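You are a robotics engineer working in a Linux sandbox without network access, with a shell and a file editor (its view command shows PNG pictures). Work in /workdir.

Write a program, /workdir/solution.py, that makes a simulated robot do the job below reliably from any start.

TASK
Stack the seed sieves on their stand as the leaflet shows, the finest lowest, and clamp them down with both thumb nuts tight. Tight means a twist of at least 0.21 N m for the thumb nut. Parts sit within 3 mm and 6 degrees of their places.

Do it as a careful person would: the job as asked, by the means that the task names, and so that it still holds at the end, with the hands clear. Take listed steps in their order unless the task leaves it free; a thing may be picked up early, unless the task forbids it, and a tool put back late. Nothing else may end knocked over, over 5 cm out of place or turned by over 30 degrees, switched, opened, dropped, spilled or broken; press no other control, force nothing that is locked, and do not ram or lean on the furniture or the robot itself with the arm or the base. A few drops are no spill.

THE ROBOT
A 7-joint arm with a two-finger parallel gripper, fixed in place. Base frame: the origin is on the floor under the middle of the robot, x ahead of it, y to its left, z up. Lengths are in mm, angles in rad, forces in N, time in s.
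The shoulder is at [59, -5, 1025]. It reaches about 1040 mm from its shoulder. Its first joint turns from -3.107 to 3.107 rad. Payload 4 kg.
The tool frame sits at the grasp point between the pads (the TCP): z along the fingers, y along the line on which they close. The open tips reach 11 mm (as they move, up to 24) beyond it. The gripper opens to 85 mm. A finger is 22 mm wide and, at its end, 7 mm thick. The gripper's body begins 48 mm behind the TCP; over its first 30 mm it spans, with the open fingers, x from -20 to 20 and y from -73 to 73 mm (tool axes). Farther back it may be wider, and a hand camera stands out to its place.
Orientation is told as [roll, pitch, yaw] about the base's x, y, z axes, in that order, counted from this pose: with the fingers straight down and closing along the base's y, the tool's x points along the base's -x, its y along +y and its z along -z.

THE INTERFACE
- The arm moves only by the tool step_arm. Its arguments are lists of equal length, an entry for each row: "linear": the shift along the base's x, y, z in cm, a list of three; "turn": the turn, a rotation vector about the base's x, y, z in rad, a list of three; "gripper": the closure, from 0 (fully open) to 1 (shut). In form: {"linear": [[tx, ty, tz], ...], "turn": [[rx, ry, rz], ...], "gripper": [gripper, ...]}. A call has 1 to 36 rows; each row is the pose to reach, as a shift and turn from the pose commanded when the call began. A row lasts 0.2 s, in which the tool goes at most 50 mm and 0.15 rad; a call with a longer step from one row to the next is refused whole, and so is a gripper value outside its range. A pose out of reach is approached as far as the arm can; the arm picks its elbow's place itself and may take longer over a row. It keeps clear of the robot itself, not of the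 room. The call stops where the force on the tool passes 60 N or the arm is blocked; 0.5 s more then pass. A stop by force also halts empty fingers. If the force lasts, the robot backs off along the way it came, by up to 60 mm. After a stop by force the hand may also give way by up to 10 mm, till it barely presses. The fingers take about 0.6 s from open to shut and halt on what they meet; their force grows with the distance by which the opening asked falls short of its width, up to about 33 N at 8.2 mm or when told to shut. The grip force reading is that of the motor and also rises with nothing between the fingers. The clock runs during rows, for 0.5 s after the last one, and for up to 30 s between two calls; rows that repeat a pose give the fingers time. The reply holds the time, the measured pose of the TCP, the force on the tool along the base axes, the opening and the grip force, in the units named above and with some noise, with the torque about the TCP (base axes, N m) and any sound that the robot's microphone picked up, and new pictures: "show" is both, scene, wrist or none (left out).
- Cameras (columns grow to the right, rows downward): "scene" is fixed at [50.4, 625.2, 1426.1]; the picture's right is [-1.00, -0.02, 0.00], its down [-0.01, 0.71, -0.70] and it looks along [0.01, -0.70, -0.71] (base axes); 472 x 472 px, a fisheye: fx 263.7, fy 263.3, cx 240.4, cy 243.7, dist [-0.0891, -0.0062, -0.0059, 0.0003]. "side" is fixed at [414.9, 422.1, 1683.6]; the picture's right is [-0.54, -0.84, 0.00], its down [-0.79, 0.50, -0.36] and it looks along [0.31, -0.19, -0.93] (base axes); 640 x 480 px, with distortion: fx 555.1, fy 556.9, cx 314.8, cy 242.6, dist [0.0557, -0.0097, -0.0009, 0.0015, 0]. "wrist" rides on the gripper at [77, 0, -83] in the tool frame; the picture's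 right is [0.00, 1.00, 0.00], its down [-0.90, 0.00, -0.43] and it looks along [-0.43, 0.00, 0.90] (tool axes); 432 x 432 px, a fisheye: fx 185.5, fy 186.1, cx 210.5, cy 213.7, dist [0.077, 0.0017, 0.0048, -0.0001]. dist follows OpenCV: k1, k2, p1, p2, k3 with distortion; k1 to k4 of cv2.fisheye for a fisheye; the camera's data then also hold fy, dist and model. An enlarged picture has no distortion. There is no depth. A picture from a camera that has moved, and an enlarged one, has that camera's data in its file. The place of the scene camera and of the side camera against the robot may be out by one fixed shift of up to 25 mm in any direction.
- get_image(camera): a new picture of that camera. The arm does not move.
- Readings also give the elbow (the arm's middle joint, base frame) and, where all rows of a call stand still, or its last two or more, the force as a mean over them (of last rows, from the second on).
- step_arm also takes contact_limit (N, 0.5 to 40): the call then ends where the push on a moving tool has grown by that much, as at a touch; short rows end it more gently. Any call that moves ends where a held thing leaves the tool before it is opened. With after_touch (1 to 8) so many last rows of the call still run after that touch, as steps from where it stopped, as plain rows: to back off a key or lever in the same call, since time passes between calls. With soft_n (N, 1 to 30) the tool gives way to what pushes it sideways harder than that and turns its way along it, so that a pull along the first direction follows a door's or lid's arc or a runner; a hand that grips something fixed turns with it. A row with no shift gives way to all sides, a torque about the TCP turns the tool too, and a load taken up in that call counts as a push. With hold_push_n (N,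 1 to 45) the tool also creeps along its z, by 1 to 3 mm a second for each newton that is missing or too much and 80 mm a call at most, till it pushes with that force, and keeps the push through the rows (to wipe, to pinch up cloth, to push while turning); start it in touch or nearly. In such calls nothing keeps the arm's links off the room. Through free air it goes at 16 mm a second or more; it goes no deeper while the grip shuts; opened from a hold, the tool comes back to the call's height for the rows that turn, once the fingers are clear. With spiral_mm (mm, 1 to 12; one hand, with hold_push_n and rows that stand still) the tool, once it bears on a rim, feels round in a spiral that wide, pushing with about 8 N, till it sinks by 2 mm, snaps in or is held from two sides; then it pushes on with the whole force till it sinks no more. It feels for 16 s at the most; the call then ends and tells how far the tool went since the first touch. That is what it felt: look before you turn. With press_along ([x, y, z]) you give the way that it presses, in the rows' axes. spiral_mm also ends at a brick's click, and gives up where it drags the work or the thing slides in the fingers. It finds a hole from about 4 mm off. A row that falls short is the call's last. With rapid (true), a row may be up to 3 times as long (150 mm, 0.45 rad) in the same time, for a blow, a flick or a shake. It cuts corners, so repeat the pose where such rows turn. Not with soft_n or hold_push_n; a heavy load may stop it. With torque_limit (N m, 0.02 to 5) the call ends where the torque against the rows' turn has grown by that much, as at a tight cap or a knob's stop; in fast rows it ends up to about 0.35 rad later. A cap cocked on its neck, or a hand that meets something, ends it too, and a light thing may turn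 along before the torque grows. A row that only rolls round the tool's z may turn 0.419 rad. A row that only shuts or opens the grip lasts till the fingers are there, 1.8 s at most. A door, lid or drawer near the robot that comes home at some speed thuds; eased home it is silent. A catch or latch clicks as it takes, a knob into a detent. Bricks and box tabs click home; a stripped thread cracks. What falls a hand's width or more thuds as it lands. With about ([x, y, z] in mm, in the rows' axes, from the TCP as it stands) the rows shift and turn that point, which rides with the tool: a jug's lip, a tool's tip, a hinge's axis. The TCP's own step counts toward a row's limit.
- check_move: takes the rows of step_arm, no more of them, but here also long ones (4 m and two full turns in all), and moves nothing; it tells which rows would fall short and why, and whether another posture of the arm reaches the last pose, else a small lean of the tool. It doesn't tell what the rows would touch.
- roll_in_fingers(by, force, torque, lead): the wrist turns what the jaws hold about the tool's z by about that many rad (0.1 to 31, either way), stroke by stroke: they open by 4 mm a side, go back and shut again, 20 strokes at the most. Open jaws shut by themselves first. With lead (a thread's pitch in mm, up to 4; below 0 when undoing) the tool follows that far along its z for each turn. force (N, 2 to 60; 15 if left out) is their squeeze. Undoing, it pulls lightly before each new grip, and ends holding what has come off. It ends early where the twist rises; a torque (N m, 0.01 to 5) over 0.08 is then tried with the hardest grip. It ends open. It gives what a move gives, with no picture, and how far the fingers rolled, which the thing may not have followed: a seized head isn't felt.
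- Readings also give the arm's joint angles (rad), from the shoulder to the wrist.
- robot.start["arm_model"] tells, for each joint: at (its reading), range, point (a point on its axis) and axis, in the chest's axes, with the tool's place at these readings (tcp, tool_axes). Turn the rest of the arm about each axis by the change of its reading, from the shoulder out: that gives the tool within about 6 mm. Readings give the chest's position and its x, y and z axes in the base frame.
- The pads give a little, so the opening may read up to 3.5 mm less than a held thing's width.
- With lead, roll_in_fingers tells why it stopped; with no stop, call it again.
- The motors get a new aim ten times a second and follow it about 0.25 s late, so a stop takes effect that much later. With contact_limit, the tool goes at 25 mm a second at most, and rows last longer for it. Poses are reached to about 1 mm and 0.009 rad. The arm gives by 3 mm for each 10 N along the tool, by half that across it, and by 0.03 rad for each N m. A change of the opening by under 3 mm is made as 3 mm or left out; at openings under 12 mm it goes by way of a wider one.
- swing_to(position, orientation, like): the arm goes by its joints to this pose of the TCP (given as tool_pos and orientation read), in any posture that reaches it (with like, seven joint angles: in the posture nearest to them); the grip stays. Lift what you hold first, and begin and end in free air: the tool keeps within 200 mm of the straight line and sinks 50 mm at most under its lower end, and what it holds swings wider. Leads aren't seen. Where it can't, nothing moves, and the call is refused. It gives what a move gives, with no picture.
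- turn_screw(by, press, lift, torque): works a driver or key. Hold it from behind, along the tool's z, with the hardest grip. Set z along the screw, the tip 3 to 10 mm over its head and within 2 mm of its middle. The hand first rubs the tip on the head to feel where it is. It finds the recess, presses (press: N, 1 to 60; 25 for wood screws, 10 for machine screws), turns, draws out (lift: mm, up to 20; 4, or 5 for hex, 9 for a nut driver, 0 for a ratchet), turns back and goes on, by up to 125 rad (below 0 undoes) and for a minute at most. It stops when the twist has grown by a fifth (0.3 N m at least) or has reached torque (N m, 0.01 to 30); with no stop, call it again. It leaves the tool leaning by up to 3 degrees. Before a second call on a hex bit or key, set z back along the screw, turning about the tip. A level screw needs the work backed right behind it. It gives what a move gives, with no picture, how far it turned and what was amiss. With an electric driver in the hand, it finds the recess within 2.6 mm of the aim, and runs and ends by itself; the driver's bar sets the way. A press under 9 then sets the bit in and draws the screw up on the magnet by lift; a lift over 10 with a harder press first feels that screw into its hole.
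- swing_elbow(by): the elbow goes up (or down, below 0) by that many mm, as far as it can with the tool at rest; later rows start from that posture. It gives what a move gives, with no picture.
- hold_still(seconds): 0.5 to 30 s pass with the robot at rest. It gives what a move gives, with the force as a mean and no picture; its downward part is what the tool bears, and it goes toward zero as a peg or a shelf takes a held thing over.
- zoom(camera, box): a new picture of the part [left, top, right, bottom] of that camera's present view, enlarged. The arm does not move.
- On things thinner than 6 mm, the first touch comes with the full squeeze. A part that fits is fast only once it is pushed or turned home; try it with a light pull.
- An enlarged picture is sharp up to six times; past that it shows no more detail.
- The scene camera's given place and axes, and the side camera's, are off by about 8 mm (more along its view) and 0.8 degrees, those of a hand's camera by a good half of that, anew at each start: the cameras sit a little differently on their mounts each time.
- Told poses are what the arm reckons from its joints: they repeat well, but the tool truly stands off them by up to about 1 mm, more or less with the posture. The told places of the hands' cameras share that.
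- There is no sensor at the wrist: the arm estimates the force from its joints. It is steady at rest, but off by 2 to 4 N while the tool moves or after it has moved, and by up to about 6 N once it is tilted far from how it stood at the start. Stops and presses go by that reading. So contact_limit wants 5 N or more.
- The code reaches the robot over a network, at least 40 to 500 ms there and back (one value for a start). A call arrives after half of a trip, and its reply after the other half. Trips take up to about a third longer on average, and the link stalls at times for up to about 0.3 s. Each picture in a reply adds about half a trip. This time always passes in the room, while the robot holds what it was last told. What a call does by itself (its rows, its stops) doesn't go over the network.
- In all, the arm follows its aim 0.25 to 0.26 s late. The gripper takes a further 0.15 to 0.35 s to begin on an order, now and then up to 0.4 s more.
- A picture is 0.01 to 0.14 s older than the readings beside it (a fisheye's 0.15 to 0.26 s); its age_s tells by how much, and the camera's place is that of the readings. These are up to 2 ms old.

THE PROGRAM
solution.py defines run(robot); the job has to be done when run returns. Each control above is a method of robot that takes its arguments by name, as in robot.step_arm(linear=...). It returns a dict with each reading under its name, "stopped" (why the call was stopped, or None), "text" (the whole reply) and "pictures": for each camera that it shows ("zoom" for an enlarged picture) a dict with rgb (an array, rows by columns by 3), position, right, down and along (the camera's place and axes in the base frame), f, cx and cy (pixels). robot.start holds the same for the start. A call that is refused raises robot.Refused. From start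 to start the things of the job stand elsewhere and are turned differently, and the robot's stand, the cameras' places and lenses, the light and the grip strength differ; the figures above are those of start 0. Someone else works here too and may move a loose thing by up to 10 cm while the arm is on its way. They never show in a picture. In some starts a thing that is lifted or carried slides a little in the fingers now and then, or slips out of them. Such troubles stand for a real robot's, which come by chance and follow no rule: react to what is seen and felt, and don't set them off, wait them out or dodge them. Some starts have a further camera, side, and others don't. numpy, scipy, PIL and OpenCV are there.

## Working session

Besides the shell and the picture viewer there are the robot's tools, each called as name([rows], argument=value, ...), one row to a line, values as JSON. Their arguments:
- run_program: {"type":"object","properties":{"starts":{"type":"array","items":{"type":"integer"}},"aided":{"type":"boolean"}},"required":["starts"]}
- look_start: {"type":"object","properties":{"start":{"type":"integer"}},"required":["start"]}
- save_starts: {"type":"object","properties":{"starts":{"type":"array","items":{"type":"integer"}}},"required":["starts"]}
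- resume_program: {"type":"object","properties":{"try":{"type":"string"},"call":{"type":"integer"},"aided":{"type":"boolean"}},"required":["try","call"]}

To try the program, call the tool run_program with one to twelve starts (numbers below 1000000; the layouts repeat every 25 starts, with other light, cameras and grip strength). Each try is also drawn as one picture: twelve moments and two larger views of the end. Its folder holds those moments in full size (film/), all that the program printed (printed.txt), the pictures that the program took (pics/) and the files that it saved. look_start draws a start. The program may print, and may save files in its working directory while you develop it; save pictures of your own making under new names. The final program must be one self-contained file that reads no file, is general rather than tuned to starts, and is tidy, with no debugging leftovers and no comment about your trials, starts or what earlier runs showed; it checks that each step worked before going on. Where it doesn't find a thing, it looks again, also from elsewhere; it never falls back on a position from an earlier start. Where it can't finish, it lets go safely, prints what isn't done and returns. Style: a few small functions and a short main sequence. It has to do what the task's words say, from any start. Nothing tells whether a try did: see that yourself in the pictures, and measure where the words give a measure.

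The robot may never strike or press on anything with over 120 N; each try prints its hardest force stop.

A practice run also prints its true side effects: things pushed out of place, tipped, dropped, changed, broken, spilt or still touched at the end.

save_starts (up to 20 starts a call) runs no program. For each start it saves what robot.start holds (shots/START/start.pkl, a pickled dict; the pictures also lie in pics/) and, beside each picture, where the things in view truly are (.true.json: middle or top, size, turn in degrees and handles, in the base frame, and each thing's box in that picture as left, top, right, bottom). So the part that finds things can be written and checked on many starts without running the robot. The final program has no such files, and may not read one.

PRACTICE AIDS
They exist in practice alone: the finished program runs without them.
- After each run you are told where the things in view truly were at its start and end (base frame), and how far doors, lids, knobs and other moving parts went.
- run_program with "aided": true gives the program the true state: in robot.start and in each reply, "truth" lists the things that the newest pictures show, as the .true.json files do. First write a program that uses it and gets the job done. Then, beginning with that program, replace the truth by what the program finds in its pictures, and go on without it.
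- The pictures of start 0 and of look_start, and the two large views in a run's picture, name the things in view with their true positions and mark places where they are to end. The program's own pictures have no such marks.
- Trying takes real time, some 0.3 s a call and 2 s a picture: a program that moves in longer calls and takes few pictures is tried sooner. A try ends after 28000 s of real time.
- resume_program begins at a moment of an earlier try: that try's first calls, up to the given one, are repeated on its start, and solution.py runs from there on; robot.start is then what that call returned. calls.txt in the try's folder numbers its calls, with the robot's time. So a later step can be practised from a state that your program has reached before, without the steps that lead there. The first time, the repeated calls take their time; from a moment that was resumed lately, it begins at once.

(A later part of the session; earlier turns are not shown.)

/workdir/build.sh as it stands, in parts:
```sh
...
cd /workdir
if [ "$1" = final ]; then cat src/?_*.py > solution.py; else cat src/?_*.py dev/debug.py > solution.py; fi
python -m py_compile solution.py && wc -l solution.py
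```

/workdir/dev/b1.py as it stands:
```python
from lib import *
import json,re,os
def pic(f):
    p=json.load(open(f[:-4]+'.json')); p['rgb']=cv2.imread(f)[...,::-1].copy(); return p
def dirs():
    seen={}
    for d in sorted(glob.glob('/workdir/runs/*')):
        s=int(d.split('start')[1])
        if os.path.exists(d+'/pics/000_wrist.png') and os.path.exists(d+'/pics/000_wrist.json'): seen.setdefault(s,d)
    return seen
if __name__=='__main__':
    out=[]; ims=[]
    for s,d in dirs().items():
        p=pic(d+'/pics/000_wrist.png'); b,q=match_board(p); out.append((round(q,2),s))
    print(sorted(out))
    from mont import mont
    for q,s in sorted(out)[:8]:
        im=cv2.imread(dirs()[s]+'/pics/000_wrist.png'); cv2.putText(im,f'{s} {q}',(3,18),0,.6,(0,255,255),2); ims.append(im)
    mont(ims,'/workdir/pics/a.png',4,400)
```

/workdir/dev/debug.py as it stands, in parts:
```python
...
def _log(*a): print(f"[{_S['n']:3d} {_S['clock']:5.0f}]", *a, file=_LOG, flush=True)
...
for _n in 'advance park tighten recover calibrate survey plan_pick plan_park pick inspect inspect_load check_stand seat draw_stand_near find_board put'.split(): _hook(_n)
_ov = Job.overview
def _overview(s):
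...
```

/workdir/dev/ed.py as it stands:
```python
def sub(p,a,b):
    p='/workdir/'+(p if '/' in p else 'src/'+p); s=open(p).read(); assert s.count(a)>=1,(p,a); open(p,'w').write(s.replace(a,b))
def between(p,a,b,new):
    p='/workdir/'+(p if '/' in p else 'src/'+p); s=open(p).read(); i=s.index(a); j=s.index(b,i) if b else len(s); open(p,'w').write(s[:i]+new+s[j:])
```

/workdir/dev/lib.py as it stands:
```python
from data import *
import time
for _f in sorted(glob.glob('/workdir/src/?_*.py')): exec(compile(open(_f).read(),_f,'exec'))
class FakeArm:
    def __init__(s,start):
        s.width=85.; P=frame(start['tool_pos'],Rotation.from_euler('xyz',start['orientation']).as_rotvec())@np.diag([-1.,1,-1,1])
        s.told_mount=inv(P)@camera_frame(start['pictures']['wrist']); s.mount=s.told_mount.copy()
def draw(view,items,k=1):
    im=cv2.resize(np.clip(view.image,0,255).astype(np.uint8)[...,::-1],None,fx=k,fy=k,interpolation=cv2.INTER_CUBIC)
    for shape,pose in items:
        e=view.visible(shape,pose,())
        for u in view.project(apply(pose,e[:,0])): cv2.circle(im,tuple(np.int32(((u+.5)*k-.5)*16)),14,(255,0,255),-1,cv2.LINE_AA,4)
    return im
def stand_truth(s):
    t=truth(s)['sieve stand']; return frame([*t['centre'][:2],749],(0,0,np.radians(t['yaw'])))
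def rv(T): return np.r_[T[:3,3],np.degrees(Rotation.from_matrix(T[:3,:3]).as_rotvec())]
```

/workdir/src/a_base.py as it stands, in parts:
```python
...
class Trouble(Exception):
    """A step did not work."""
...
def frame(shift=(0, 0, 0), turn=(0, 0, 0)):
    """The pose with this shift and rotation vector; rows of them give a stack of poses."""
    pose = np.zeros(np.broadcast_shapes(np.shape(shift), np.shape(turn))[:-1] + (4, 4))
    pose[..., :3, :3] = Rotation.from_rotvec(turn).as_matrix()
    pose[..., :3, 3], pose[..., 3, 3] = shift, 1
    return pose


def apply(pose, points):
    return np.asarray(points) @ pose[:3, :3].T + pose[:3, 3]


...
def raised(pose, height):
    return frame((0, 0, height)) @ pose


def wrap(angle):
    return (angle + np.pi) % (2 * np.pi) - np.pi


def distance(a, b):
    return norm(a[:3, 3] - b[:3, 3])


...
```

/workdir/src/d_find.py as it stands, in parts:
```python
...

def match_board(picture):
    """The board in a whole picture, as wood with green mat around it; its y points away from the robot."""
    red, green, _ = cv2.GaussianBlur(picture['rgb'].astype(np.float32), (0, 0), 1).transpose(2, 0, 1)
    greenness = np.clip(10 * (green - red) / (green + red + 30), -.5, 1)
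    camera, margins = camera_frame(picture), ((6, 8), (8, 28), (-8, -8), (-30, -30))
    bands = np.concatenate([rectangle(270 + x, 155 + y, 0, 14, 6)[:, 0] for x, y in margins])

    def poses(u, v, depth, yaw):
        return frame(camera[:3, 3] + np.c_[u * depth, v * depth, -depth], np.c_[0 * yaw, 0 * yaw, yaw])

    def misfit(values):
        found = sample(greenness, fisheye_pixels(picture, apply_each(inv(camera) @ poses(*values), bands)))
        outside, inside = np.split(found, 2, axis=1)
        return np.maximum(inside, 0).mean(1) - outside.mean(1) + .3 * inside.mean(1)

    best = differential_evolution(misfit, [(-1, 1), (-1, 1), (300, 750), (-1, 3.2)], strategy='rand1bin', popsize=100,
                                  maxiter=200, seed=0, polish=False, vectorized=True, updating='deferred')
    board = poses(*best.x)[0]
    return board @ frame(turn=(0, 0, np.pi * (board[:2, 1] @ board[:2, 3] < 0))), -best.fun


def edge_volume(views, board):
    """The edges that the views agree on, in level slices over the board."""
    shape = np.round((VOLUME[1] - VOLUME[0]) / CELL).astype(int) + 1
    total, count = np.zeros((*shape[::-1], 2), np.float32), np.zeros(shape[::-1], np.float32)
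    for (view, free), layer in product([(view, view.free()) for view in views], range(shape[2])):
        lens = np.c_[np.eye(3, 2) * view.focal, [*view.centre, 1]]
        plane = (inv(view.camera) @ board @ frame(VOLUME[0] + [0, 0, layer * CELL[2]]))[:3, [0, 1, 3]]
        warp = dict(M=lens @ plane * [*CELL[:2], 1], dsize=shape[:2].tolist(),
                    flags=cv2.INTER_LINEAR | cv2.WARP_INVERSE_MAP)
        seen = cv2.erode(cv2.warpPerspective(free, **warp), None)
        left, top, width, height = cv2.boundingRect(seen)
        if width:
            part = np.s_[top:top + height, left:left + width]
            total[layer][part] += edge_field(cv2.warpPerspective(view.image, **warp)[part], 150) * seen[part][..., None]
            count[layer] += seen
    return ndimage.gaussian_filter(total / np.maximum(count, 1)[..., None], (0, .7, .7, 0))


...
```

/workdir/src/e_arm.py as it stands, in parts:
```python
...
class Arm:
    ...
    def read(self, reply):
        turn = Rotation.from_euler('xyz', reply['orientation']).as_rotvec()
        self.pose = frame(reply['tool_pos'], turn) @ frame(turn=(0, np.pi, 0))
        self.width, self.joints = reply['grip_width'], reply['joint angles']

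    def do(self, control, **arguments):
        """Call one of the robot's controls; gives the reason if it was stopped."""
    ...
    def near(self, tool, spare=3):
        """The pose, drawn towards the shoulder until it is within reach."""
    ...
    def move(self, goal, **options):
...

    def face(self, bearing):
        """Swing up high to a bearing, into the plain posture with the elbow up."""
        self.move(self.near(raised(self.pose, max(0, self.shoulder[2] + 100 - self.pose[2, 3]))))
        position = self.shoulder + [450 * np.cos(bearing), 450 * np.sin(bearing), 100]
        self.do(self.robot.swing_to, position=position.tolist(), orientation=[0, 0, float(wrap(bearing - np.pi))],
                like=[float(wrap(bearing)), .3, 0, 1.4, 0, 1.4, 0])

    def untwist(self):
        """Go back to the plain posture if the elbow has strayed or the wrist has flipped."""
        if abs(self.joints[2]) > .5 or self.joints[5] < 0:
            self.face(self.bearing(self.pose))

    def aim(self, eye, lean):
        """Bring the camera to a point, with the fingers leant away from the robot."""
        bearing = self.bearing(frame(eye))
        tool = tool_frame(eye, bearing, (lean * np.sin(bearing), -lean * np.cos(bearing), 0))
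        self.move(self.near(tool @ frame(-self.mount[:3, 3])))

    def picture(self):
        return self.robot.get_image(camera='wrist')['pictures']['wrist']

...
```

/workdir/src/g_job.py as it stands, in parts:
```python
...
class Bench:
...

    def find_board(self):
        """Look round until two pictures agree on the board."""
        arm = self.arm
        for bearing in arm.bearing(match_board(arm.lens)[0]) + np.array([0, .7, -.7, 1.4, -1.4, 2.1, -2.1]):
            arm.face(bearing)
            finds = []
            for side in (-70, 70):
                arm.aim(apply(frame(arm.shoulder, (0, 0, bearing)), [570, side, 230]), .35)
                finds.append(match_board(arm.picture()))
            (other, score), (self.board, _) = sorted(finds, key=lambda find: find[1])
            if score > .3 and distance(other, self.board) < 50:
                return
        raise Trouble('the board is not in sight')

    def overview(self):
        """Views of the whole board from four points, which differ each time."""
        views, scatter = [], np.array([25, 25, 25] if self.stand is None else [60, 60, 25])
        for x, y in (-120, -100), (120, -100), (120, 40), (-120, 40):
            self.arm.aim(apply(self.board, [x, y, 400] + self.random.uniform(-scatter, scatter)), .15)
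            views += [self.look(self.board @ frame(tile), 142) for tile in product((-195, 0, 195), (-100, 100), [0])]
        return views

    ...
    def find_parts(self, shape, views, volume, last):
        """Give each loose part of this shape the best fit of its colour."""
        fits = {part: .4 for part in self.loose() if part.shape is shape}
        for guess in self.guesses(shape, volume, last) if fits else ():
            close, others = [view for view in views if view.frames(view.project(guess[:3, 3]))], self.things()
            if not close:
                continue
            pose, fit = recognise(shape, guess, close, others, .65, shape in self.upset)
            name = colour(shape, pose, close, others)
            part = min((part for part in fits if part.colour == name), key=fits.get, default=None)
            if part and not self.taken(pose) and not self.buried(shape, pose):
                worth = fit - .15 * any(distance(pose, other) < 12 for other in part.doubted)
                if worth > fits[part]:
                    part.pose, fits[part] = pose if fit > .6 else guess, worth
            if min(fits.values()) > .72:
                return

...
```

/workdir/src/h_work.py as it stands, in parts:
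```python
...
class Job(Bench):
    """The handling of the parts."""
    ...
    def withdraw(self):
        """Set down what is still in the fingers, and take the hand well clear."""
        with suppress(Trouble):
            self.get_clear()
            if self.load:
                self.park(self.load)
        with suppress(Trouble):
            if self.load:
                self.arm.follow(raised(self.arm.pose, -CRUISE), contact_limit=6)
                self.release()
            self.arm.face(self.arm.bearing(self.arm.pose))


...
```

View /workdir/pics/a.png

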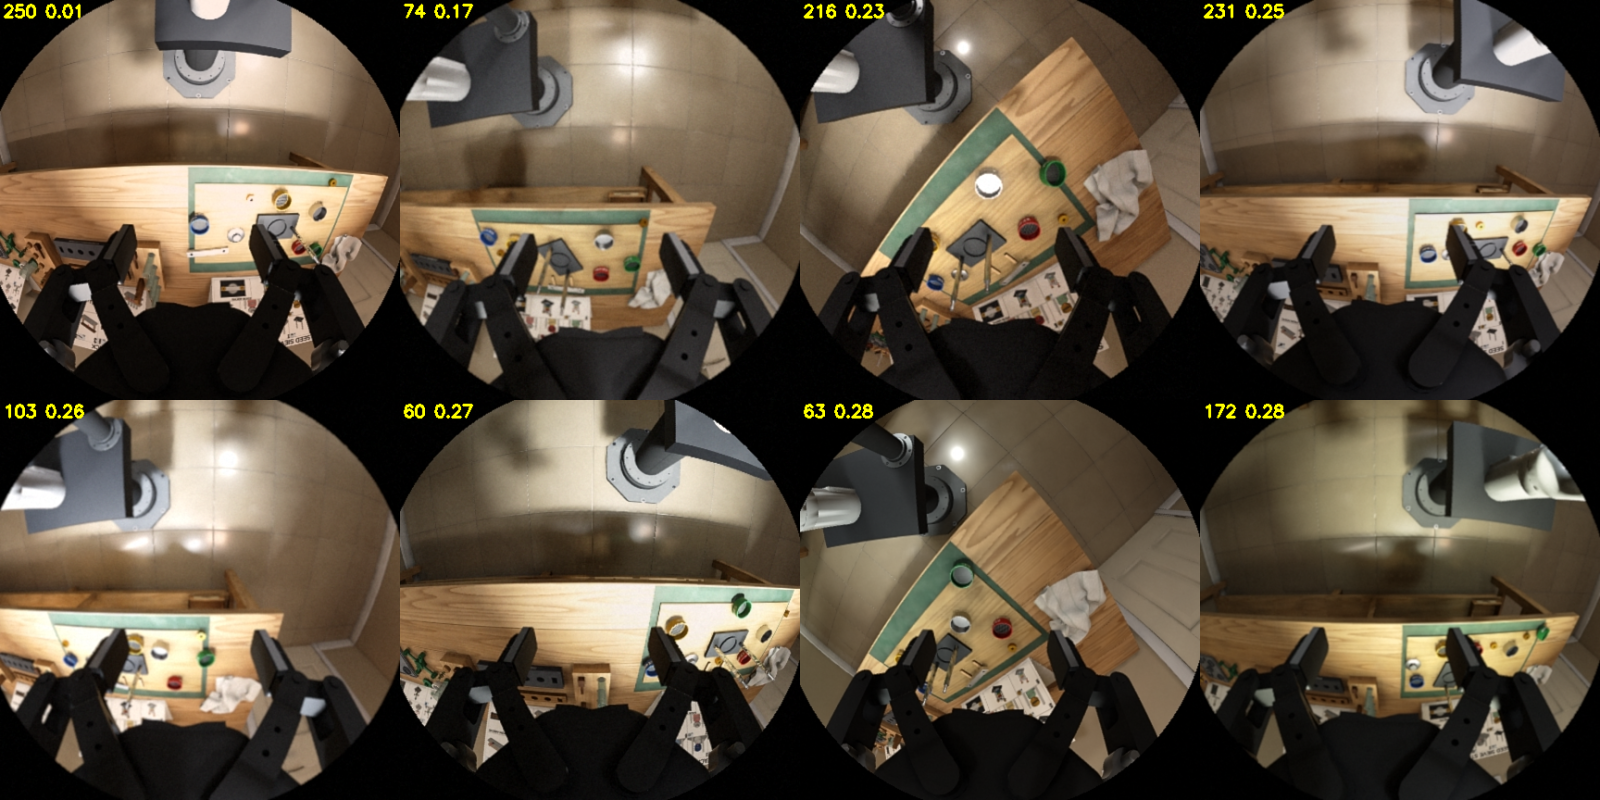

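```bash
cd /workdir/dev && export OMP_NUM_THREADS=1 OPENBLAS_NUM_THREADS=1; cat > b2.py <<'E'
from b1 import *
import lib,inspect
src=open('/workdir/src/d_find.py').read(); i=src.index('def match_board'); src=src[i:src.index('def edge_volume')]
old=[l for l in src.splitlines() if l.strip().startswith('greenness =')][0]
V={'now':old,
 'med':"    ratio = (green - red) / (green + red + 30); greenness = np.clip(10 * (ratio - np.median(ratio[green > 40]) / 2), -.5, 1)",
 'pct':"    ratio = (green - red) / (green + red + 30); low, high = np.percentile(ratio[green > 30], (50, 99.3)); greenness = np.clip(3 * (ratio - low) / (high - low + .02) - 1.5, -.5, 1)"}
F={}
for k,l in V.items():
    g=dict(vars(lib)); exec(src.replace(old,l),g); F[k]=g['match_board']
def one(a):
    s,f=a; p=pic(f); return s,os.path.basename(f),{k:fn(p) for k,fn in F.items()}
if __name__=='__main__':
    jobs=[]
    for s,d in dirs().items():
        fs=[f for f in sorted(glob.glob(d+'/pics/*_wrist.png')) if os.path.exists(f[:-4]+'.json')][:2]
        jobs+=[(s,f) for f in fs]
    from multiprocessing import Pool
    cv2.setNumThreads(1)
    R=Pool(2).map(one,jobs,4); pickle.dump(R,open('b2.pkl','wb'))
    ref={l:np.median([r['now'][0][:3,3] for s,f,r in R if s%25==l and f[:3]!='000'],axis=0) for l in range(25)}
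    for first in (True,False):
        for k in V:
            rows=[(s,r[k][1],norm(r[k][0][:3,3]-ref[s%25])) for s,f,r in R if (f[:3]=='000')==first]
            print('start' if first else 'aimed',k,len(rows),'lowest',[(s,round(float(q),2)) for s,q,e in sorted(rows,key=lambda x:x[1])[:5]],'off',[(s,round(float(q),2),round(e)) for s,q,e in rows if e>40],'median err',np.median([e for *_,e in rows]).round(1))
E
timeout 2400 python b2.py > b2.out 2>&1; cat b2.out
```

```text
start now 93 lowest [(250, 0.01), (74, 0.17), (216, 0.23), (231, 0.25), (103, 0.26)] off [(1, 0.52, 43), (40, 0.37, 342), (50, 0.34, 359), (51, 0.32, 369), (53, 0.4, 349), (58, 0.3, 512), (60, 0.27, 356), (63, 0.28, 432), (64, 0.37, 297), (66, 0.3, 562), (70, 0.39, 403), (74, 0.17, 329), (101, 0.35, 373), (102, 0.33, 358), (103, 0.26, 336), (112, 0.39, 357), (115, 0.38, 424), (117, 0.37, 365), (142, 0.44, 381), (149, 0.3, 346), (167, 0.3, 358), (172, 0.28, 373), (213, 0.31, 607), (216, 0.23, 205), (219, 0.3, 352), (223, 0.32, 347), (224, 0.31, 344), (235, 0.38, 372), (237, 0.28, 359), (250, 0.01, 1050), (265, 0.33, 359), (268, 0.48, 331), (269, 0.31, 346)] median err 16.5
start med 93 lowest [(65, 0.33), (265, 0.34), (242, 0.35), (58, 0.36), (60, 0.36)] off [(1, 0.6, 47), (40, 0.42, 341), (50, 0.4, 360), (51, 0.4, 370), (52, 0.39, 355), (53, 0.42, 351), (58, 0.36, 354), (59, 0.4, 417), (60, 0.36, 356), (64, 0.4, 351), (65, 0.33, 65), (70, 0.44, 407), (74, 0.38, 339), (101, 0.4, 371), (100, 0.4, 369), (103, 0.42, 339), (111, 0.38, 395), (112, 0.45, 360), (131, 0.38, 357), (137, 0.38, 362), (142, 0.47, 384), (147, 0.39, 372), (149, 0.42, 348), (172, 0.37, 373), (8, 0.37, 335), (213, 0.42, 81), (218, 0.37, 347), (219, 0.43, 364), (220, 0.41, 411), (223, 0.41, 350), (224, 0.42, 346), (226, 0.41, 354), (235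, 0.4, 373), (237, 0.37, 359), (242, 0.35, 365), (265, 0.34, 361), (268, 0.5, 332), (269, 0.42, 360), (270, 0.46, 504)] median err 17.4
start pct 93 lowest [(50, -0.0), (268, 0.17), (51, 0.17), (242, 0.19), (60, 0.19)] off [(1, 0.2, 363), (40, 0.19, 326), (50, -0.0, 1119), (51, 0.17, 367), (53, 0.32, 136), (60, 0.19, 423), (64, 0.37, 96), (66, 0.25, 368), (70, 0.28, 364), (74, 0.29, 89), (101, 0.29, 352), (102, 0.32, 195), (103, 0.34, 338), (110, 0.2, 334), (112, 0.39, 350), (117, 0.24, 360), (131, 0.41, 328), (137, 0.35, 248), (142, 0.28, 355), (149, 0.29, 334), (172, 0.23, 492), (213, 0.25, 121), (218, 0.37, 320), (219, 0.34, 161), (220, 0.29, 370), (223, 0.36, 307), (224, 0.29, 380), (235, 0.23, 372), (237, 0.23, 359), (242, 0.19, 370), (254, 0.37, 370), (265, 0.23, 340), (268, 0.17, 388), (269, 0.28, 348)] median err 22.0
aimed now 89 lowest [(213, 0.14), (9, 0.28), (5, 0.48), (59, 0.49), (115, 0.49)] off [(9, 0.28, 777), (213, 0.14, 343)] median err 6.4
aimed med 89 lowest [(213, 0.21), (9, 0.33), (66, 0.44), (115, 0.49), (40, 0.61)] off [(9, 0.33, 739), (66, 0.44, 71), (115, 0.49, 121), (213, 0.21, 351)] median err 6.8
aimed pct 89 lowest [(213, -0.11), (9, 0.0), (115, 0.31), (220, 0.46), (59, 0.47)] off [(9, 0.0, 1055), (213, -0.11, 964)] median err 8.6
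```

```bash
cd /workdir/dev && python - <<'E'
from ed import *
between('g_job.py','''    def find_board(self''','''    def overview(self''','''    def board_towards(self, bearing):
        """The board, if two pictures taken towards this bearing agree on it."""
        arm, finds = self.arm, []
        arm.face(bearing)
        for side in (-70, 70):
            arm.aim(apply(frame(arm.shoulder, (0, 0, bearing)), [570, side, 230]), .35)
            finds.append(match_board(arm.picture()))
        (other, _), (board, score) = sorted(finds, key=lambda find: find[1])
        return board if score > .3 and distance(other, board) < 50 else None

    def find_board(self):
        """Look round for the board, beginning where the first picture seems to show it."""
        guess, score = match_board(self.arm.lens)
        first = self.arm.bearing(guess if score > .15 else self.arm.pose)
        for bearing in first + np.array([0, .6, -.6, 1.2, -1.2, 1.8, -1.8, .3, -.3, .9, -.9]):
            with suppress(Trouble):
                self.board = self.board_towards(bearing)
            if self.board is not None:
                return
        raise Trouble('the board is not in sight')

''')
between('e_arm.py','''    def face(self''','''    def untwist''','''    def face(self, bearing):
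        """Swing up high to a bearing, a radian at a time, into the plain posture with the elbow up."""
        self.move(self.near(raised(self.pose, max(0, self.shoulder[2] + 100 - self.pose[2, 3]))))
        start, end = self.bearing(self.pose), wrap(bearing)
        for angle in np.linspace(start, end, 2 + int(abs(end - start)))[1:].tolist():
            position = self.shoulder + [450 * np.cos(angle), 450 * np.sin(angle), 100]
            self.do(self.robot.swing_to, position=position.tolist(), orientation=[0, 0, wrap(angle - np.pi)],
                    like=[angle, .3, 0, 1.4, 0, 1.4, 0])

''')
sub('h_work.py','''take the hand well clear."""
''','''take the hand well clear."""
        if self.board is None:
            return
''')
sub('g_job.py','''                    part.pose, fits[part] = pose if fit > .6 else guess, worth
''','''                    part.pose, fits[part] = pose if fit > .6 or distance(pose, guess) > 12 else guess, worth
''')
sub('dev/debug.py','''_ov = Job.overview''','''_mb = match_board
def match_board(p):
    r = _mb(p); _log('  board', r[0][:3, 3], round(float(r[1]), 2)); return r
_ov = Job.overview''')
E
cd .. && ./build.sh && awk 'length($0)>120 {print FILENAME":"FNR}' src/?_*.py
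```

```text
1330 solution.py
```

run_program(starts=[250,213,276,277,281,282,285,287,292,297,298,299], aided=true)

```text
start 250: the program ran to its end; ended at 1215 s after 464 calls; force stops 0; side effects: none; picture: runs/033_start250/film.png
truly, at the start (base frame, mm): sieve stand middle [679.0, 240.0, 842.0], turned -90.0 degrees; catch pan middle [622.0, 385.0, 764.0], turned -63.0 degrees; blue sieve middle [659.0, -15.0, 764.0], turned 154.0 degrees; green sieve middle [797.0, 446.0, 764.0], turned 29.0 degrees; yellow sieve middle [577.0, 231.0, 764.0], turned 178.0 degrees; red sieve middle [772.0, 361.0, 764.0], turned 96.0 degrees; sieve lid middle [709.0, 105.0, 761.0], turned -90.0 degrees; clamp bar middle [781.0, 15.0, 755.0], turned -83.0 degrees; thumb nut middle [519.0, 424.0, 749.0], turned -55.0 degrees; thumb nut middle [576.0, 134.0, 757.0], turned -136.0 degrees
truly, at the end (base frame, mm): sieve stand middle [679.0, 240.0, 842.0], turned -90.0 degrees; catch pan middle [680.0, 240.0, 780.0], turned -51.0 degrees; blue sieve middle [680.0, 240.0, 804.0], turned -159.0 degrees; green sieve middle [680.0, 241.0, 828.0], turned 52.0 degrees; yellow sieve middle [680.0, 240.0, 852.0], turned -160.0 degrees; red sieve middle [680.0, 240.0, 876.0], turned 145.0 degrees; sieve lid middle [681.0, 240.0, 897.0], turned -64.0 degrees; clamp bar middle [680.0, 241.0, 916.0], turned 90.0 degrees; thumb nut middle [679.0, 296.0, 930.0], turned -37.0 degrees; thumb nut middle [680.0, 184.0, 930.0], turned -130.0 degrees; sieve board middle [689.0, 240.0, 750.0], turned -90.0 degrees
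The sieves are stacked and both thumb nuts are tight.

start 213: the program ran to its end; ended at 1646 s after 678 calls; force stops 0; side effects: none; picture: runs/033_start213/film.png
truly, at the start (base frame, mm): sieve stand middle [539.0, 247.0, 842.0], turned -45.0 degrees; catch pan middle [406.0, 310.0, 764.0], turned 137.0 degrees; blue sieve middle [740.0, 119.0, 764.0], turned 38.0 degrees; green sieve middle [266.0, 327.0, 764.0], turned -135.0 degrees; yellow sieve middle [573.0, 75.0, 764.0], turned 59.0 degrees; red sieve middle [425.0, 428.0, 764.0], turned 145.0 degrees; sieve lid middle [611.0, 148.0, 761.0], turned -43.0 degrees; clamp bar middle [653.0, 338.0, 762.0], turned 149.0 degrees; thumb nut middle [504.0, 461.0, 757.0], turned -151.0 degrees; thumb nut middle [661.0, 87.0, 757.0], turned -18.0 degrees; fleece middle [392.0, 640.0, 757.0], its own corners [[494.0, 606.0, 741.0], [456.0, 715.0, 742.0], [306.0, 626.0, 741.0], [354.0, 517.0, 741.0]], 28% lying open
truly, at the end (base frame, mm): sieve stand middle [539.0, 247.0, 842.0], turned -45.0 degrees; catch pan middle [539.0, 248.0, 780.0], turned 96.0 degrees; blue sieve middle [539.0, 247.0, 804.0], turned 26.0 degrees; green sieve middle [539.0, 248.0, 828.0], turned 171.0 degrees; yellow sieve middle [539.0, 249.0, 852.0], turned 38.0 degrees; red sieve middle [539.0, 248.0, 876.0], turned 92.0 degrees; sieve lid middle [540.0, 248.0, 897.0], turned -61.0 degrees; clamp bar middle [539.0, 248.0, 916.0], turned 135.0 degrees; thumb nut middle [499.0, 286.0, 930.0], turned -174.0 degrees; thumb nut middle [578.0, 208.0, 930.0], turned 116.0 degrees; sieve board middle [546.0, 254.0, 750.0], turned -45.0 degrees
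lid: it is not where it was
second thumb nut: stopped in row 7: the held thing left the tool; the commanded pose is now the measured one
second thumb nut: stopped in row 5: the held thing left the tool; the commanded pose is now the measured one
second thumb nut: stopped in row 3: the held thing left the tool; the commanded pose is now the measured one
The sieves are stacked and both thumb nuts are tight.

start 276: the program ran to its end; ended at 1425 s after 511 calls; force stops 0; side effects: none; picture: runs/033_start276/film.png
truly, at the start (base frame, mm): sieve stand middle [679.0, 140.0, 842.0], turned -90.0 degrees; catch pan middle [604.0, 275.0, 764.0], turned -90.0 degrees; blue sieve middle [749.0, -50.0, 764.0], turned 170.0 degrees; green sieve middle [600.0, 376.0, 764.0], turned 27.0 degrees; yellow sieve middle [612.0, 13.0, 764.0], turned -179.0 degrees; red sieve middle [751.0, 348.0, 764.0], turned -154.0 degrees; sieve lid middle [638.0, -75.0, 761.0], turned 135.0 degrees; clamp bar middle [789.0, 140.0, 765.0], turned -90.0 degrees; thumb nut middle [570.0, 139.0, 757.0], turned 93.0 degrees; thumb nut middle [772.0, 36.0, 757.0], turned -172.0 degrees
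truly, at the end (base frame, mm): sieve stand middle [679.0, 141.0, 842.0], turned -90.0 degrees; catch pan middle [680.0, 141.0, 780.0], turned -72.0 degrees; blue sieve middle [679.0, 141.0, 804.0], turned -148.0 degrees; green sieve middle [679.0, 142.0, 828.0], turned 33.0 degrees; yellow sieve middle [678.0, 142.0, 852.0], turned -130.0 degrees; red sieve middle [678.0, 142.0, 876.0], turned -144.0 degrees; sieve lid middle [677.0, 143.0, 897.0], turned -172.0 degrees; clamp bar middle [679.0, 142.0, 916.0], turned -90.0 degrees; thumb nut middle [679.0, 85.0, 930.0], turned 52.0 degrees; thumb nut middle [679.0, 197.0, 930.0], turned -156.0 degrees; sieve board middle [689.0, 140.0, 750.0], turned -90.0 degrees
red sieve: it is not where it was
lid: stopped in row 7: the held thing left the tool; the commanded pose is now the measured one
The sieves are stacked and both thumb nuts are tight.

start 277: the program ran to its end; ended at 1381 s after 480 calls; force stops 0; side effects: none; picture: runs/033_start277/film.png
truly, at the start (base frame, mm): sieve stand middle [629.0, 140.0, 842.0], turned -90.0 degrees; catch pan middle [528.0, 220.0, 764.0], turned -84.0 degrees; blue sieve middle [613.0, -94.0, 764.0], turned 32.0 degrees; green sieve middle [570.0, 370.0, 764.0], turned 140.0 degrees; yellow sieve middle [554.0, 5.0, 764.0], turned -90.0 degrees; red sieve middle [639.0, 265.0, 764.0], turned -159.0 degrees; sieve lid middle [652.0, -5.0, 761.0], turned 87.0 degrees; clamp bar middle [777.0, 319.0, 755.0], turned 112.0 degrees; thumb nut middle [521.0, 158.0, 757.0], turned -9.0 degrees; thumb nut middle [524.0, -90.0, 757.0], turned -87.0 degrees; sieve board middle [639.0, 140.0, 750.0], turned -90.0 degrees
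truly, at the end (base frame, mm): sieve stand middle [629.0, 140.0, 842.0], turned -90.0 degrees; catch pan middle [629.0, 140.0, 780.0], turned 5.0 degrees; blue sieve middle [630.0, 140.0, 804.0], turned 163.0 degrees; green sieve middle [629.0, 140.0, 828.0], turned 158.0 degrees; yellow sieve middle [629.0, 140.0, 852.0], turned -40.0 degrees; red sieve middle [630.0, 140.0, 876.0], turned -157.0 degrees; sieve lid middle [629.0, 140.0, 897.0], turned 97.0 degrees; clamp bar middle [629.0, 139.0, 916.0], turned 89.0 degrees; thumb nut middle [629.0, 196.0, 930.0], turned -26.0 degrees; thumb nut middle [630.0, 84.0, 930.0], turned -70.0 degrees; sieve board middle [639.0, 140.0, 750.0], turned -90.0 degrees
green sieve: it is not where it was
The sieves are stacked and both thumb nuts are tight.

start 281: the program ran to its end; ended at 1189 s after 465 calls; force stops 0; side effects: none; picture: runs/033_start281/film.png
truly, at the start (base frame, mm): sieve stand middle [679.0, 40.0, 842.0], turned -90.0 degrees; catch pan middle [574.0, 136.0, 764.0], turned 121.0 degrees; blue sieve middle [681.0, -179.0, 764.0], turned 90.0 degrees; green sieve middle [707.0, 303.0, 764.0], turned 85.0 degrees; yellow sieve middle [581.0, -94.0, 764.0], turned 57.0 degrees; red sieve middle [687.0, 187.0, 764.0], turned -84.0 degrees; sieve lid middle [692.0, -101.0, 761.0], turned 85.0 degrees; clamp bar middle [825.0, 74.0, 761.0], turned -92.0 degrees; thumb nut middle [839.0, 180.0, 757.0], turned 115.0 degrees; thumb nut middle [575.0, -17.0, 757.0], turned -172.0 degrees
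truly, at the end (base frame, mm): sieve stand middle [679.0, 40.0, 842.0], turned -90.0 degrees; catch pan middle [679.0, 41.0, 780.0], turned 139.0 degrees; blue sieve middle [679.0, 40.0, 804.0], turned 160.0 degrees; green sieve middle [679.0, 40.0, 828.0], turned 109.0 degrees; yellow sieve middle [679.0, 41.0, 852.0], turned 109.0 degrees; red sieve middle [679.0, 40.0, 876.0], turned -71.0 degrees; sieve lid middle [679.0, 40.0, 897.0], turned 111.0 degrees; clamp bar middle [679.0, 41.0, 916.0], turned -90.0 degrees; thumb nut middle [679.0, 96.0, 930.0], turned 79.0 degrees; thumb nut middle [679.0, -16.0, 930.0], turned -165.0 degrees; sieve board middle [689.0, 40.0, 750.0], turned -90.0 degrees
The sieves are stacked and both thumb nuts are tight.

start 282: the program ran to its end; ended at 1264 s after 468 calls; force stops 0; side effects: none; picture: runs/033_start282/film.png
truly, at the start (base frame, mm): sieve stand middle [561.0, 26.0, 842.0], turned 156.0 degrees; catch pan middle [490.0, 152.0, 764.0], turned 162.0 degrees; blue sieve middle [670.0, -181.0, 764.0], turned 83.0 degrees; green sieve middle [737.0, 169.0, 764.0], turned 107.0 degrees; yellow sieve middle [495.0, -175.0, 764.0], turned -108.0 degrees; red sieve middle [654.0, 229.0, 764.0], turned 178.0 degrees; sieve lid middle [609.0, -95.0, 761.0], turned -90.0 degrees; clamp bar middle [689.0, 40.0, 765.0], turned -90.0 degrees; thumb nut middle [598.0, 318.0, 754.0], turned -72.0 degrees; thumb nut middle [566.0, -179.0, 757.0], turned 152.0 degrees; sieve board middle [589.0, 40.0, 750.0], turned -90.0 degrees
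truly, at the end (base frame, mm): sieve stand middle [561.0, 26.0, 842.0], turned 156.0 degrees; catch pan middle [562.0, 26.0, 780.0], turned 160.0 degrees; blue sieve middle [562.0, 26.0, 804.0], turned 123.0 degrees; green sieve middle [562.0, 26.0, 828.0], turned 77.0 degrees; yellow sieve middle [562.0, 26.0, 852.0], turned -81.0 degrees; red sieve middle [562.0, 26.0, 876.0], turned 159.0 degrees; sieve lid middle [561.0, 25.0, 897.0], turned -73.0 degrees; clamp bar middle [562.0, 26.0, 916.0], turned 156.0 degrees; thumb nut middle [613.0, 4.0, 930.0], turned -142.0 degrees; thumb nut middle [510.0, 49.0, 930.0], turned 165.0 degrees; sieve board middle [589.0, 40.0, 750.0], turned -90.0 degrees
red sieve: stopped in row 7: the held thing left the tool; the commanded pose is now the measured one
The sieves are stacked and both thumb nuts are tight.

start 285: the program ran to its end; ended at 1238 s after 478 calls; force stops 0; side effects: none; picture: runs/033_start285/film.png
truly, at the start (base frame, mm): sieve stand middle [679.0, 140.0, 842.0], turned -90.0 degrees; catch pan middle [653.0, 309.0, 764.0], turned 121.0 degrees; blue sieve middle [746.0, -114.0, 764.0], turned 144.0 degrees; green sieve middle [542.0, 130.0, 764.0], turned 29.0 degrees; yellow sieve middle [603.0, -75.0, 764.0], turned 69.0 degrees; red sieve middle [753.0, 263.0, 764.0], turned -10.0 degrees; sieve lid middle [739.0, 15.0, 761.0], turned -159.0 degrees; clamp bar middle [824.0, 84.0, 761.0], turned -90.0 degrees; thumb nut middle [579.0, 419.0, 754.0], turned 144.0 degrees; thumb nut middle [759.0, 141.0, 757.0], turned -9.0 degrees
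truly, at the end (base frame, mm): sieve stand middle [679.0, 141.0, 842.0], turned -90.0 degrees; catch pan middle [679.0, 141.0, 780.0], turned 134.0 degrees; blue sieve middle [679.0, 141.0, 804.0], turned -162.0 degrees; green sieve middle [679.0, 141.0, 828.0], turned 64.0 degrees; yellow sieve middle [679.0, 141.0, 852.0], turned 132.0 degrees; red sieve middle [678.0, 141.0, 876.0], turned 23.0 degrees; sieve lid middle [679.0, 142.0, 897.0], turned -153.0 degrees; clamp bar middle [678.0, 141.0, 916.0], turned -90.0 degrees; thumb nut middle [679.0, 197.0, 930.0], turned 66.0 degrees; thumb nut middle [679.0, 85.0, 930.0], turned -44.0 degrees; sieve board middle [689.0, 140.0, 750.0], turned -90.0 degrees
The sieves are stacked and both thumb nuts are tight.

start 287: the program ran to its end; ended at 1283 s after 494 calls; force stops 0; side effects: none; picture: runs/033_start287/film.png
truly, at the start (base frame, mm): sieve stand middle [667.0, 112.0, 842.0], turned -162.0 degrees; catch pan middle [630.0, 293.0, 764.0], turned -68.0 degrees; blue sieve middle [706.0, -150.0, 764.0], turned -64.0 degrees; green sieve middle [519.0, 188.0, 761.0], turned -123.0 degrees; yellow sieve middle [606.0, -73.0, 764.0], turned -118.0 degrees; red sieve middle [771.0, 283.0, 764.0], turned 34.0 degrees; sieve lid middle [739.0, -52.0, 761.0], turned -86.0 degrees; clamp bar middle [821.0, 52.0, 762.0], turned 79.0 degrees; thumb nut middle [574.0, 368.0, 754.0], turned 57.0 degrees; thumb nut middle [607.0, -157.0, 757.0], turned -90.0 degrees; clear tube middle [776.0, -325.0, 806.0], turned -90.0 degrees; walnut peg middle [798.0, -385.0, 790.0], turned -90.0 degrees; clear tube middle [836.0, -325.0, 806.0], turned -90.0 degrees
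truly, at the end (base frame, mm): sieve stand middle [667.0, 112.0, 842.0], turned -163.0 degrees; catch pan middle [668.0, 113.0, 780.0], turned -118.0 degrees; blue sieve middle [668.0, 112.0, 804.0], turned -78.0 degrees; green sieve middle [668.0, 113.0, 828.0], turned -144.0 degrees; yellow sieve middle [667.0, 113.0, 852.0], turned -97.0 degrees; red sieve middle [668.0, 113.0, 876.0], turned 28.0 degrees; sieve lid middle [668.0, 113.0, 897.0], turned -72.0 degrees; clamp bar middle [667.0, 113.0, 916.0], turned -163.0 degrees; thumb nut middle [720.0, 129.0, 930.0], turned -11.0 degrees; thumb nut middle [613.0, 96.0, 930.0], turned -69.0 degrees; sieve board middle [689.0, 90.0, 750.0], turned -90.0 degrees
clamp bar: the fingers did not take it
The sieves are stacked and both thumb nuts are tight.

start 292: the program ran to its end; ended at 1484 s after 539 calls; force stops 0; side effects: none; picture: runs/033_start292/film.png
truly, at the start (base frame, mm): sieve stand middle [634.0, 139.0, 842.0], turned -89.0 degrees; catch pan middle [591.0, 336.0, 764.0], turned -3.0 degrees; blue sieve middle [667.0, -76.0, 764.0], turned 12.0 degrees; green sieve middle [497.0, 94.0, 764.0], turned 43.0 degrees; yellow sieve middle [535.0, -17.0, 764.0], turned 56.0 degrees; red sieve middle [694.0, 332.0, 764.0], turned -180.0 degrees; sieve lid middle [691.0, 10.0, 761.0], turned -80.0 degrees; clamp bar middle [833.0, 93.0, 747.0], turned -89.0 degrees; thumb nut middle [768.0, 266.0, 757.0], turned -133.0 degrees; thumb nut middle [592.0, -103.0, 757.0], turned 11.0 degrees; sieve board middle [644.0, 139.0, 750.0], turned -89.0 degrees
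truly, at the end (base frame, mm): sieve stand middle [634.0, 139.0, 842.0], turned -89.0 degrees; catch pan middle [634.0, 140.0, 780.0], turned 13.0 degrees; blue sieve middle [633.0, 139.0, 804.0], turned 128.0 degrees; green sieve middle [633.0, 140.0, 828.0], turned 84.0 degrees; yellow sieve middle [634.0, 139.0, 852.0], turned 109.0 degrees; red sieve middle [633.0, 140.0, 876.0], turned -170.0 degrees; sieve lid middle [634.0, 140.0, 897.0], turned -73.0 degrees; clamp bar middle [633.0, 140.0, 916.0], turned -89.0 degrees; thumb nut middle [633.0, 195.0, 930.0], turned -167.0 degrees; thumb nut middle [634.0, 83.0, 930.0], turned 23.0 degrees; sieve board middle [644.0, 140.0, 750.0], turned -89.0 degrees
blue sieve: stopped in row 6: the held thing left the tool; the commanded pose is now the measured one
first thumb nut: it sits badly in the fingers
The sieves are stacked and both thumb nuts are tight.

start 297: the program ran to its end; ended at 1862 s after 809 calls; force stops 0; side effects: none; picture: runs/033_start297/film.png
truly, at the start (base frame, mm): sieve stand middle [729.0, -53.0, 842.0], turned 168.0 degrees; catch pan middle [600.0, 172.0, 764.0], turned -90.0 degrees; blue sieve middle [745.0, -188.0, 764.0], turned -90.0 degrees; green sieve middle [538.0, 315.0, 762.0], turned 106.0 degrees; yellow sieve middle [577.0, -107.0, 764.0], turned 159.0 degrees; red sieve middle [586.0, 10.0, 764.0], turned -149.0 degrees; sieve lid middle [655.0, -208.0, 761.0], turned 179.0 degrees; clamp bar middle [861.0, 131.0, 747.0], turned -83.0 degrees; thumb nut middle [549.0, 234.0, 757.0], turned -41.0 degrees; thumb nut middle [579.0, 90.0, 757.0], turned -137.0 degrees; sieve board middle [685.0, 37.0, 750.0], turned -90.0 degrees
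truly, at the end (base frame, mm): sieve stand middle [707.0, -59.0, 842.0], turned 159.0 degrees; catch pan middle [708.0, -58.0, 780.0], turned -90.0 degrees; blue sieve middle [708.0, -58.0, 804.0], turned -46.0 degrees; green sieve middle [707.0, -57.0, 828.0], turned 34.0 degrees; yellow sieve middle [707.0, -57.0, 852.0], turned 162.0 degrees; red sieve middle [707.0, -57.0, 876.0], turned -169.0 degrees; sieve lid middle [707.0, -58.0, 897.0], turned -175.0 degrees; clamp bar middle [706.0, -57.0, 916.0], turned -21.0 degrees; thumb nut middle [654.0, -39.0, 930.0], turned -127.0 degrees; thumb nut middle [759.0, -78.0, 935.0], turned 162.0 degrees; sieve board middle [685.0, 37.0, 750.0], turned -90.0 degrees
second thumb nut: the grip shut on nothing
second thumb nut: the arm fell short
second thumb nut: the arm fell short
second thumb nut: the arm fell short
second thumb nut: the arm fell short
second thumb nut: the arm fell short
second thumb nut: the arm fell short
second thumb nut: the arm fell short
second thumb nut: the arm fell short
Stopped: the second thumb nut did not get to its place. Not done: second thumb nut

start 298: the program ran to its end; ended at 1089 s after 423 calls; force stops 0; side effects: none; picture: runs/033_start298/film.png
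truly, at the start (base frame, mm): sieve stand middle [629.0, 190.0, 842.0], turned -90.0 degrees; catch pan middle [527.0, 239.0, 764.0], turned -15.0 degrees; blue sieve middle [648.0, -33.0, 764.0], turned 1.0 degrees; green sieve middle [545.0, 415.0, 764.0], turned -23.0 degrees; yellow sieve middle [554.0, 55.0, 764.0], turned -90.0 degrees; red sieve middle [684.0, 335.0, 764.0], turned -90.0 degrees; sieve lid middle [677.0, 65.0, 761.0], turned 85.0 degrees; clamp bar middle [762.0, 167.0, 764.0], turned 29.0 degrees; thumb nut middle [486.0, 337.0, 757.0], turned 122.0 degrees; thumb nut middle [536.0, -12.0, 757.0], turned 176.0 degrees; sieve board middle [639.0, 190.0, 750.0], turned -90.0 degrees
truly, at the end (base frame, mm): sieve stand middle [629.0, 190.0, 842.0], turned -90.0 degrees; catch pan middle [629.0, 190.0, 780.0], turned 2.0 degrees; blue sieve middle [629.0, 190.0, 804.0], turned 49.0 degrees; green sieve middle [629.0, 191.0, 828.0], turned -12.0 degrees; yellow sieve middle [630.0, 190.0, 852.0], turned -46.0 degrees; red sieve middle [629.0, 190.0, 876.0], turned -78.0 degrees; sieve lid middle [630.0, 190.0, 897.0], turned 121.0 degrees; clamp bar middle [630.0, 189.0, 916.0], turned 90.0 degrees; thumb nut middle [629.0, 246.0, 930.0], turned 92.0 degrees; thumb nut middle [629.0, 134.0, 930.0], turned -179.0 degrees; sieve board middle [639.0, 190.0, 750.0], turned -90.0 degrees
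The sieves are stacked and both thumb nuts are tight.

start 299: the program ran to its end; ended at 1136 s after 426 calls; force stops 0; side effects: none; picture: runs/033_start299/film.png
truly, at the start (base frame, mm): sieve stand middle [616.0, 248.0, 842.0], turned 24.0 degrees; catch pan middle [526.0, 392.0, 764.0], turned 131.0 degrees; blue sieve middle [531.0, 9.0, 764.0], turned -104.0 degrees; green sieve middle [635.0, 489.0, 764.0], turned -38.0 degrees; yellow sieve middle [554.0, 105.0, 764.0], turned -90.0 degrees; red sieve middle [684.0, 385.0, 764.0], turned -90.0 degrees; sieve lid middle [659.0, 105.0, 761.0], turned -90.0 degrees; clamp bar middle [789.0, 248.0, 755.0], turned -98.0 degrees; thumb nut middle [475.0, 508.0, 755.0], turned -6.0 degrees; thumb nut middle [607.0, 27.0, 757.0], turned 146.0 degrees; clear tube middle [726.0, -175.0, 806.0], turned -90.0 degrees; walnut peg middle [748.0, -235.0, 790.0], turned -90.0 degrees; clear tube middle [786.0, -175.0, 806.0], turned -90.0 degrees
truly, at the end (base frame, mm): sieve stand middle [616.0, 248.0, 842.0], turned 24.0 degrees; catch pan middle [616.0, 249.0, 780.0], turned 159.0 degrees; blue sieve middle [616.0, 249.0, 804.0], turned -121.0 degrees; green sieve middle [615.0, 249.0, 828.0], turned -88.0 degrees; yellow sieve middle [616.0, 249.0, 852.0], turned -81.0 degrees; red sieve middle [616.0, 249.0, 876.0], turned -94.0 degrees; sieve lid middle [616.0, 249.0, 897.0], turned -71.0 degrees; clamp bar middle [617.0, 249.0, 916.0], turned -155.0 degrees; thumb nut middle [667.0, 271.0, 930.0], turned 112.0 degrees; thumb nut middle [565.0, 225.0, 930.0], turned 157.0 degrees; sieve board middle [639.0, 240.0, 750.0], turned -90.0 degrees
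The sieves are stacked and both thumb nuts are tight.
```

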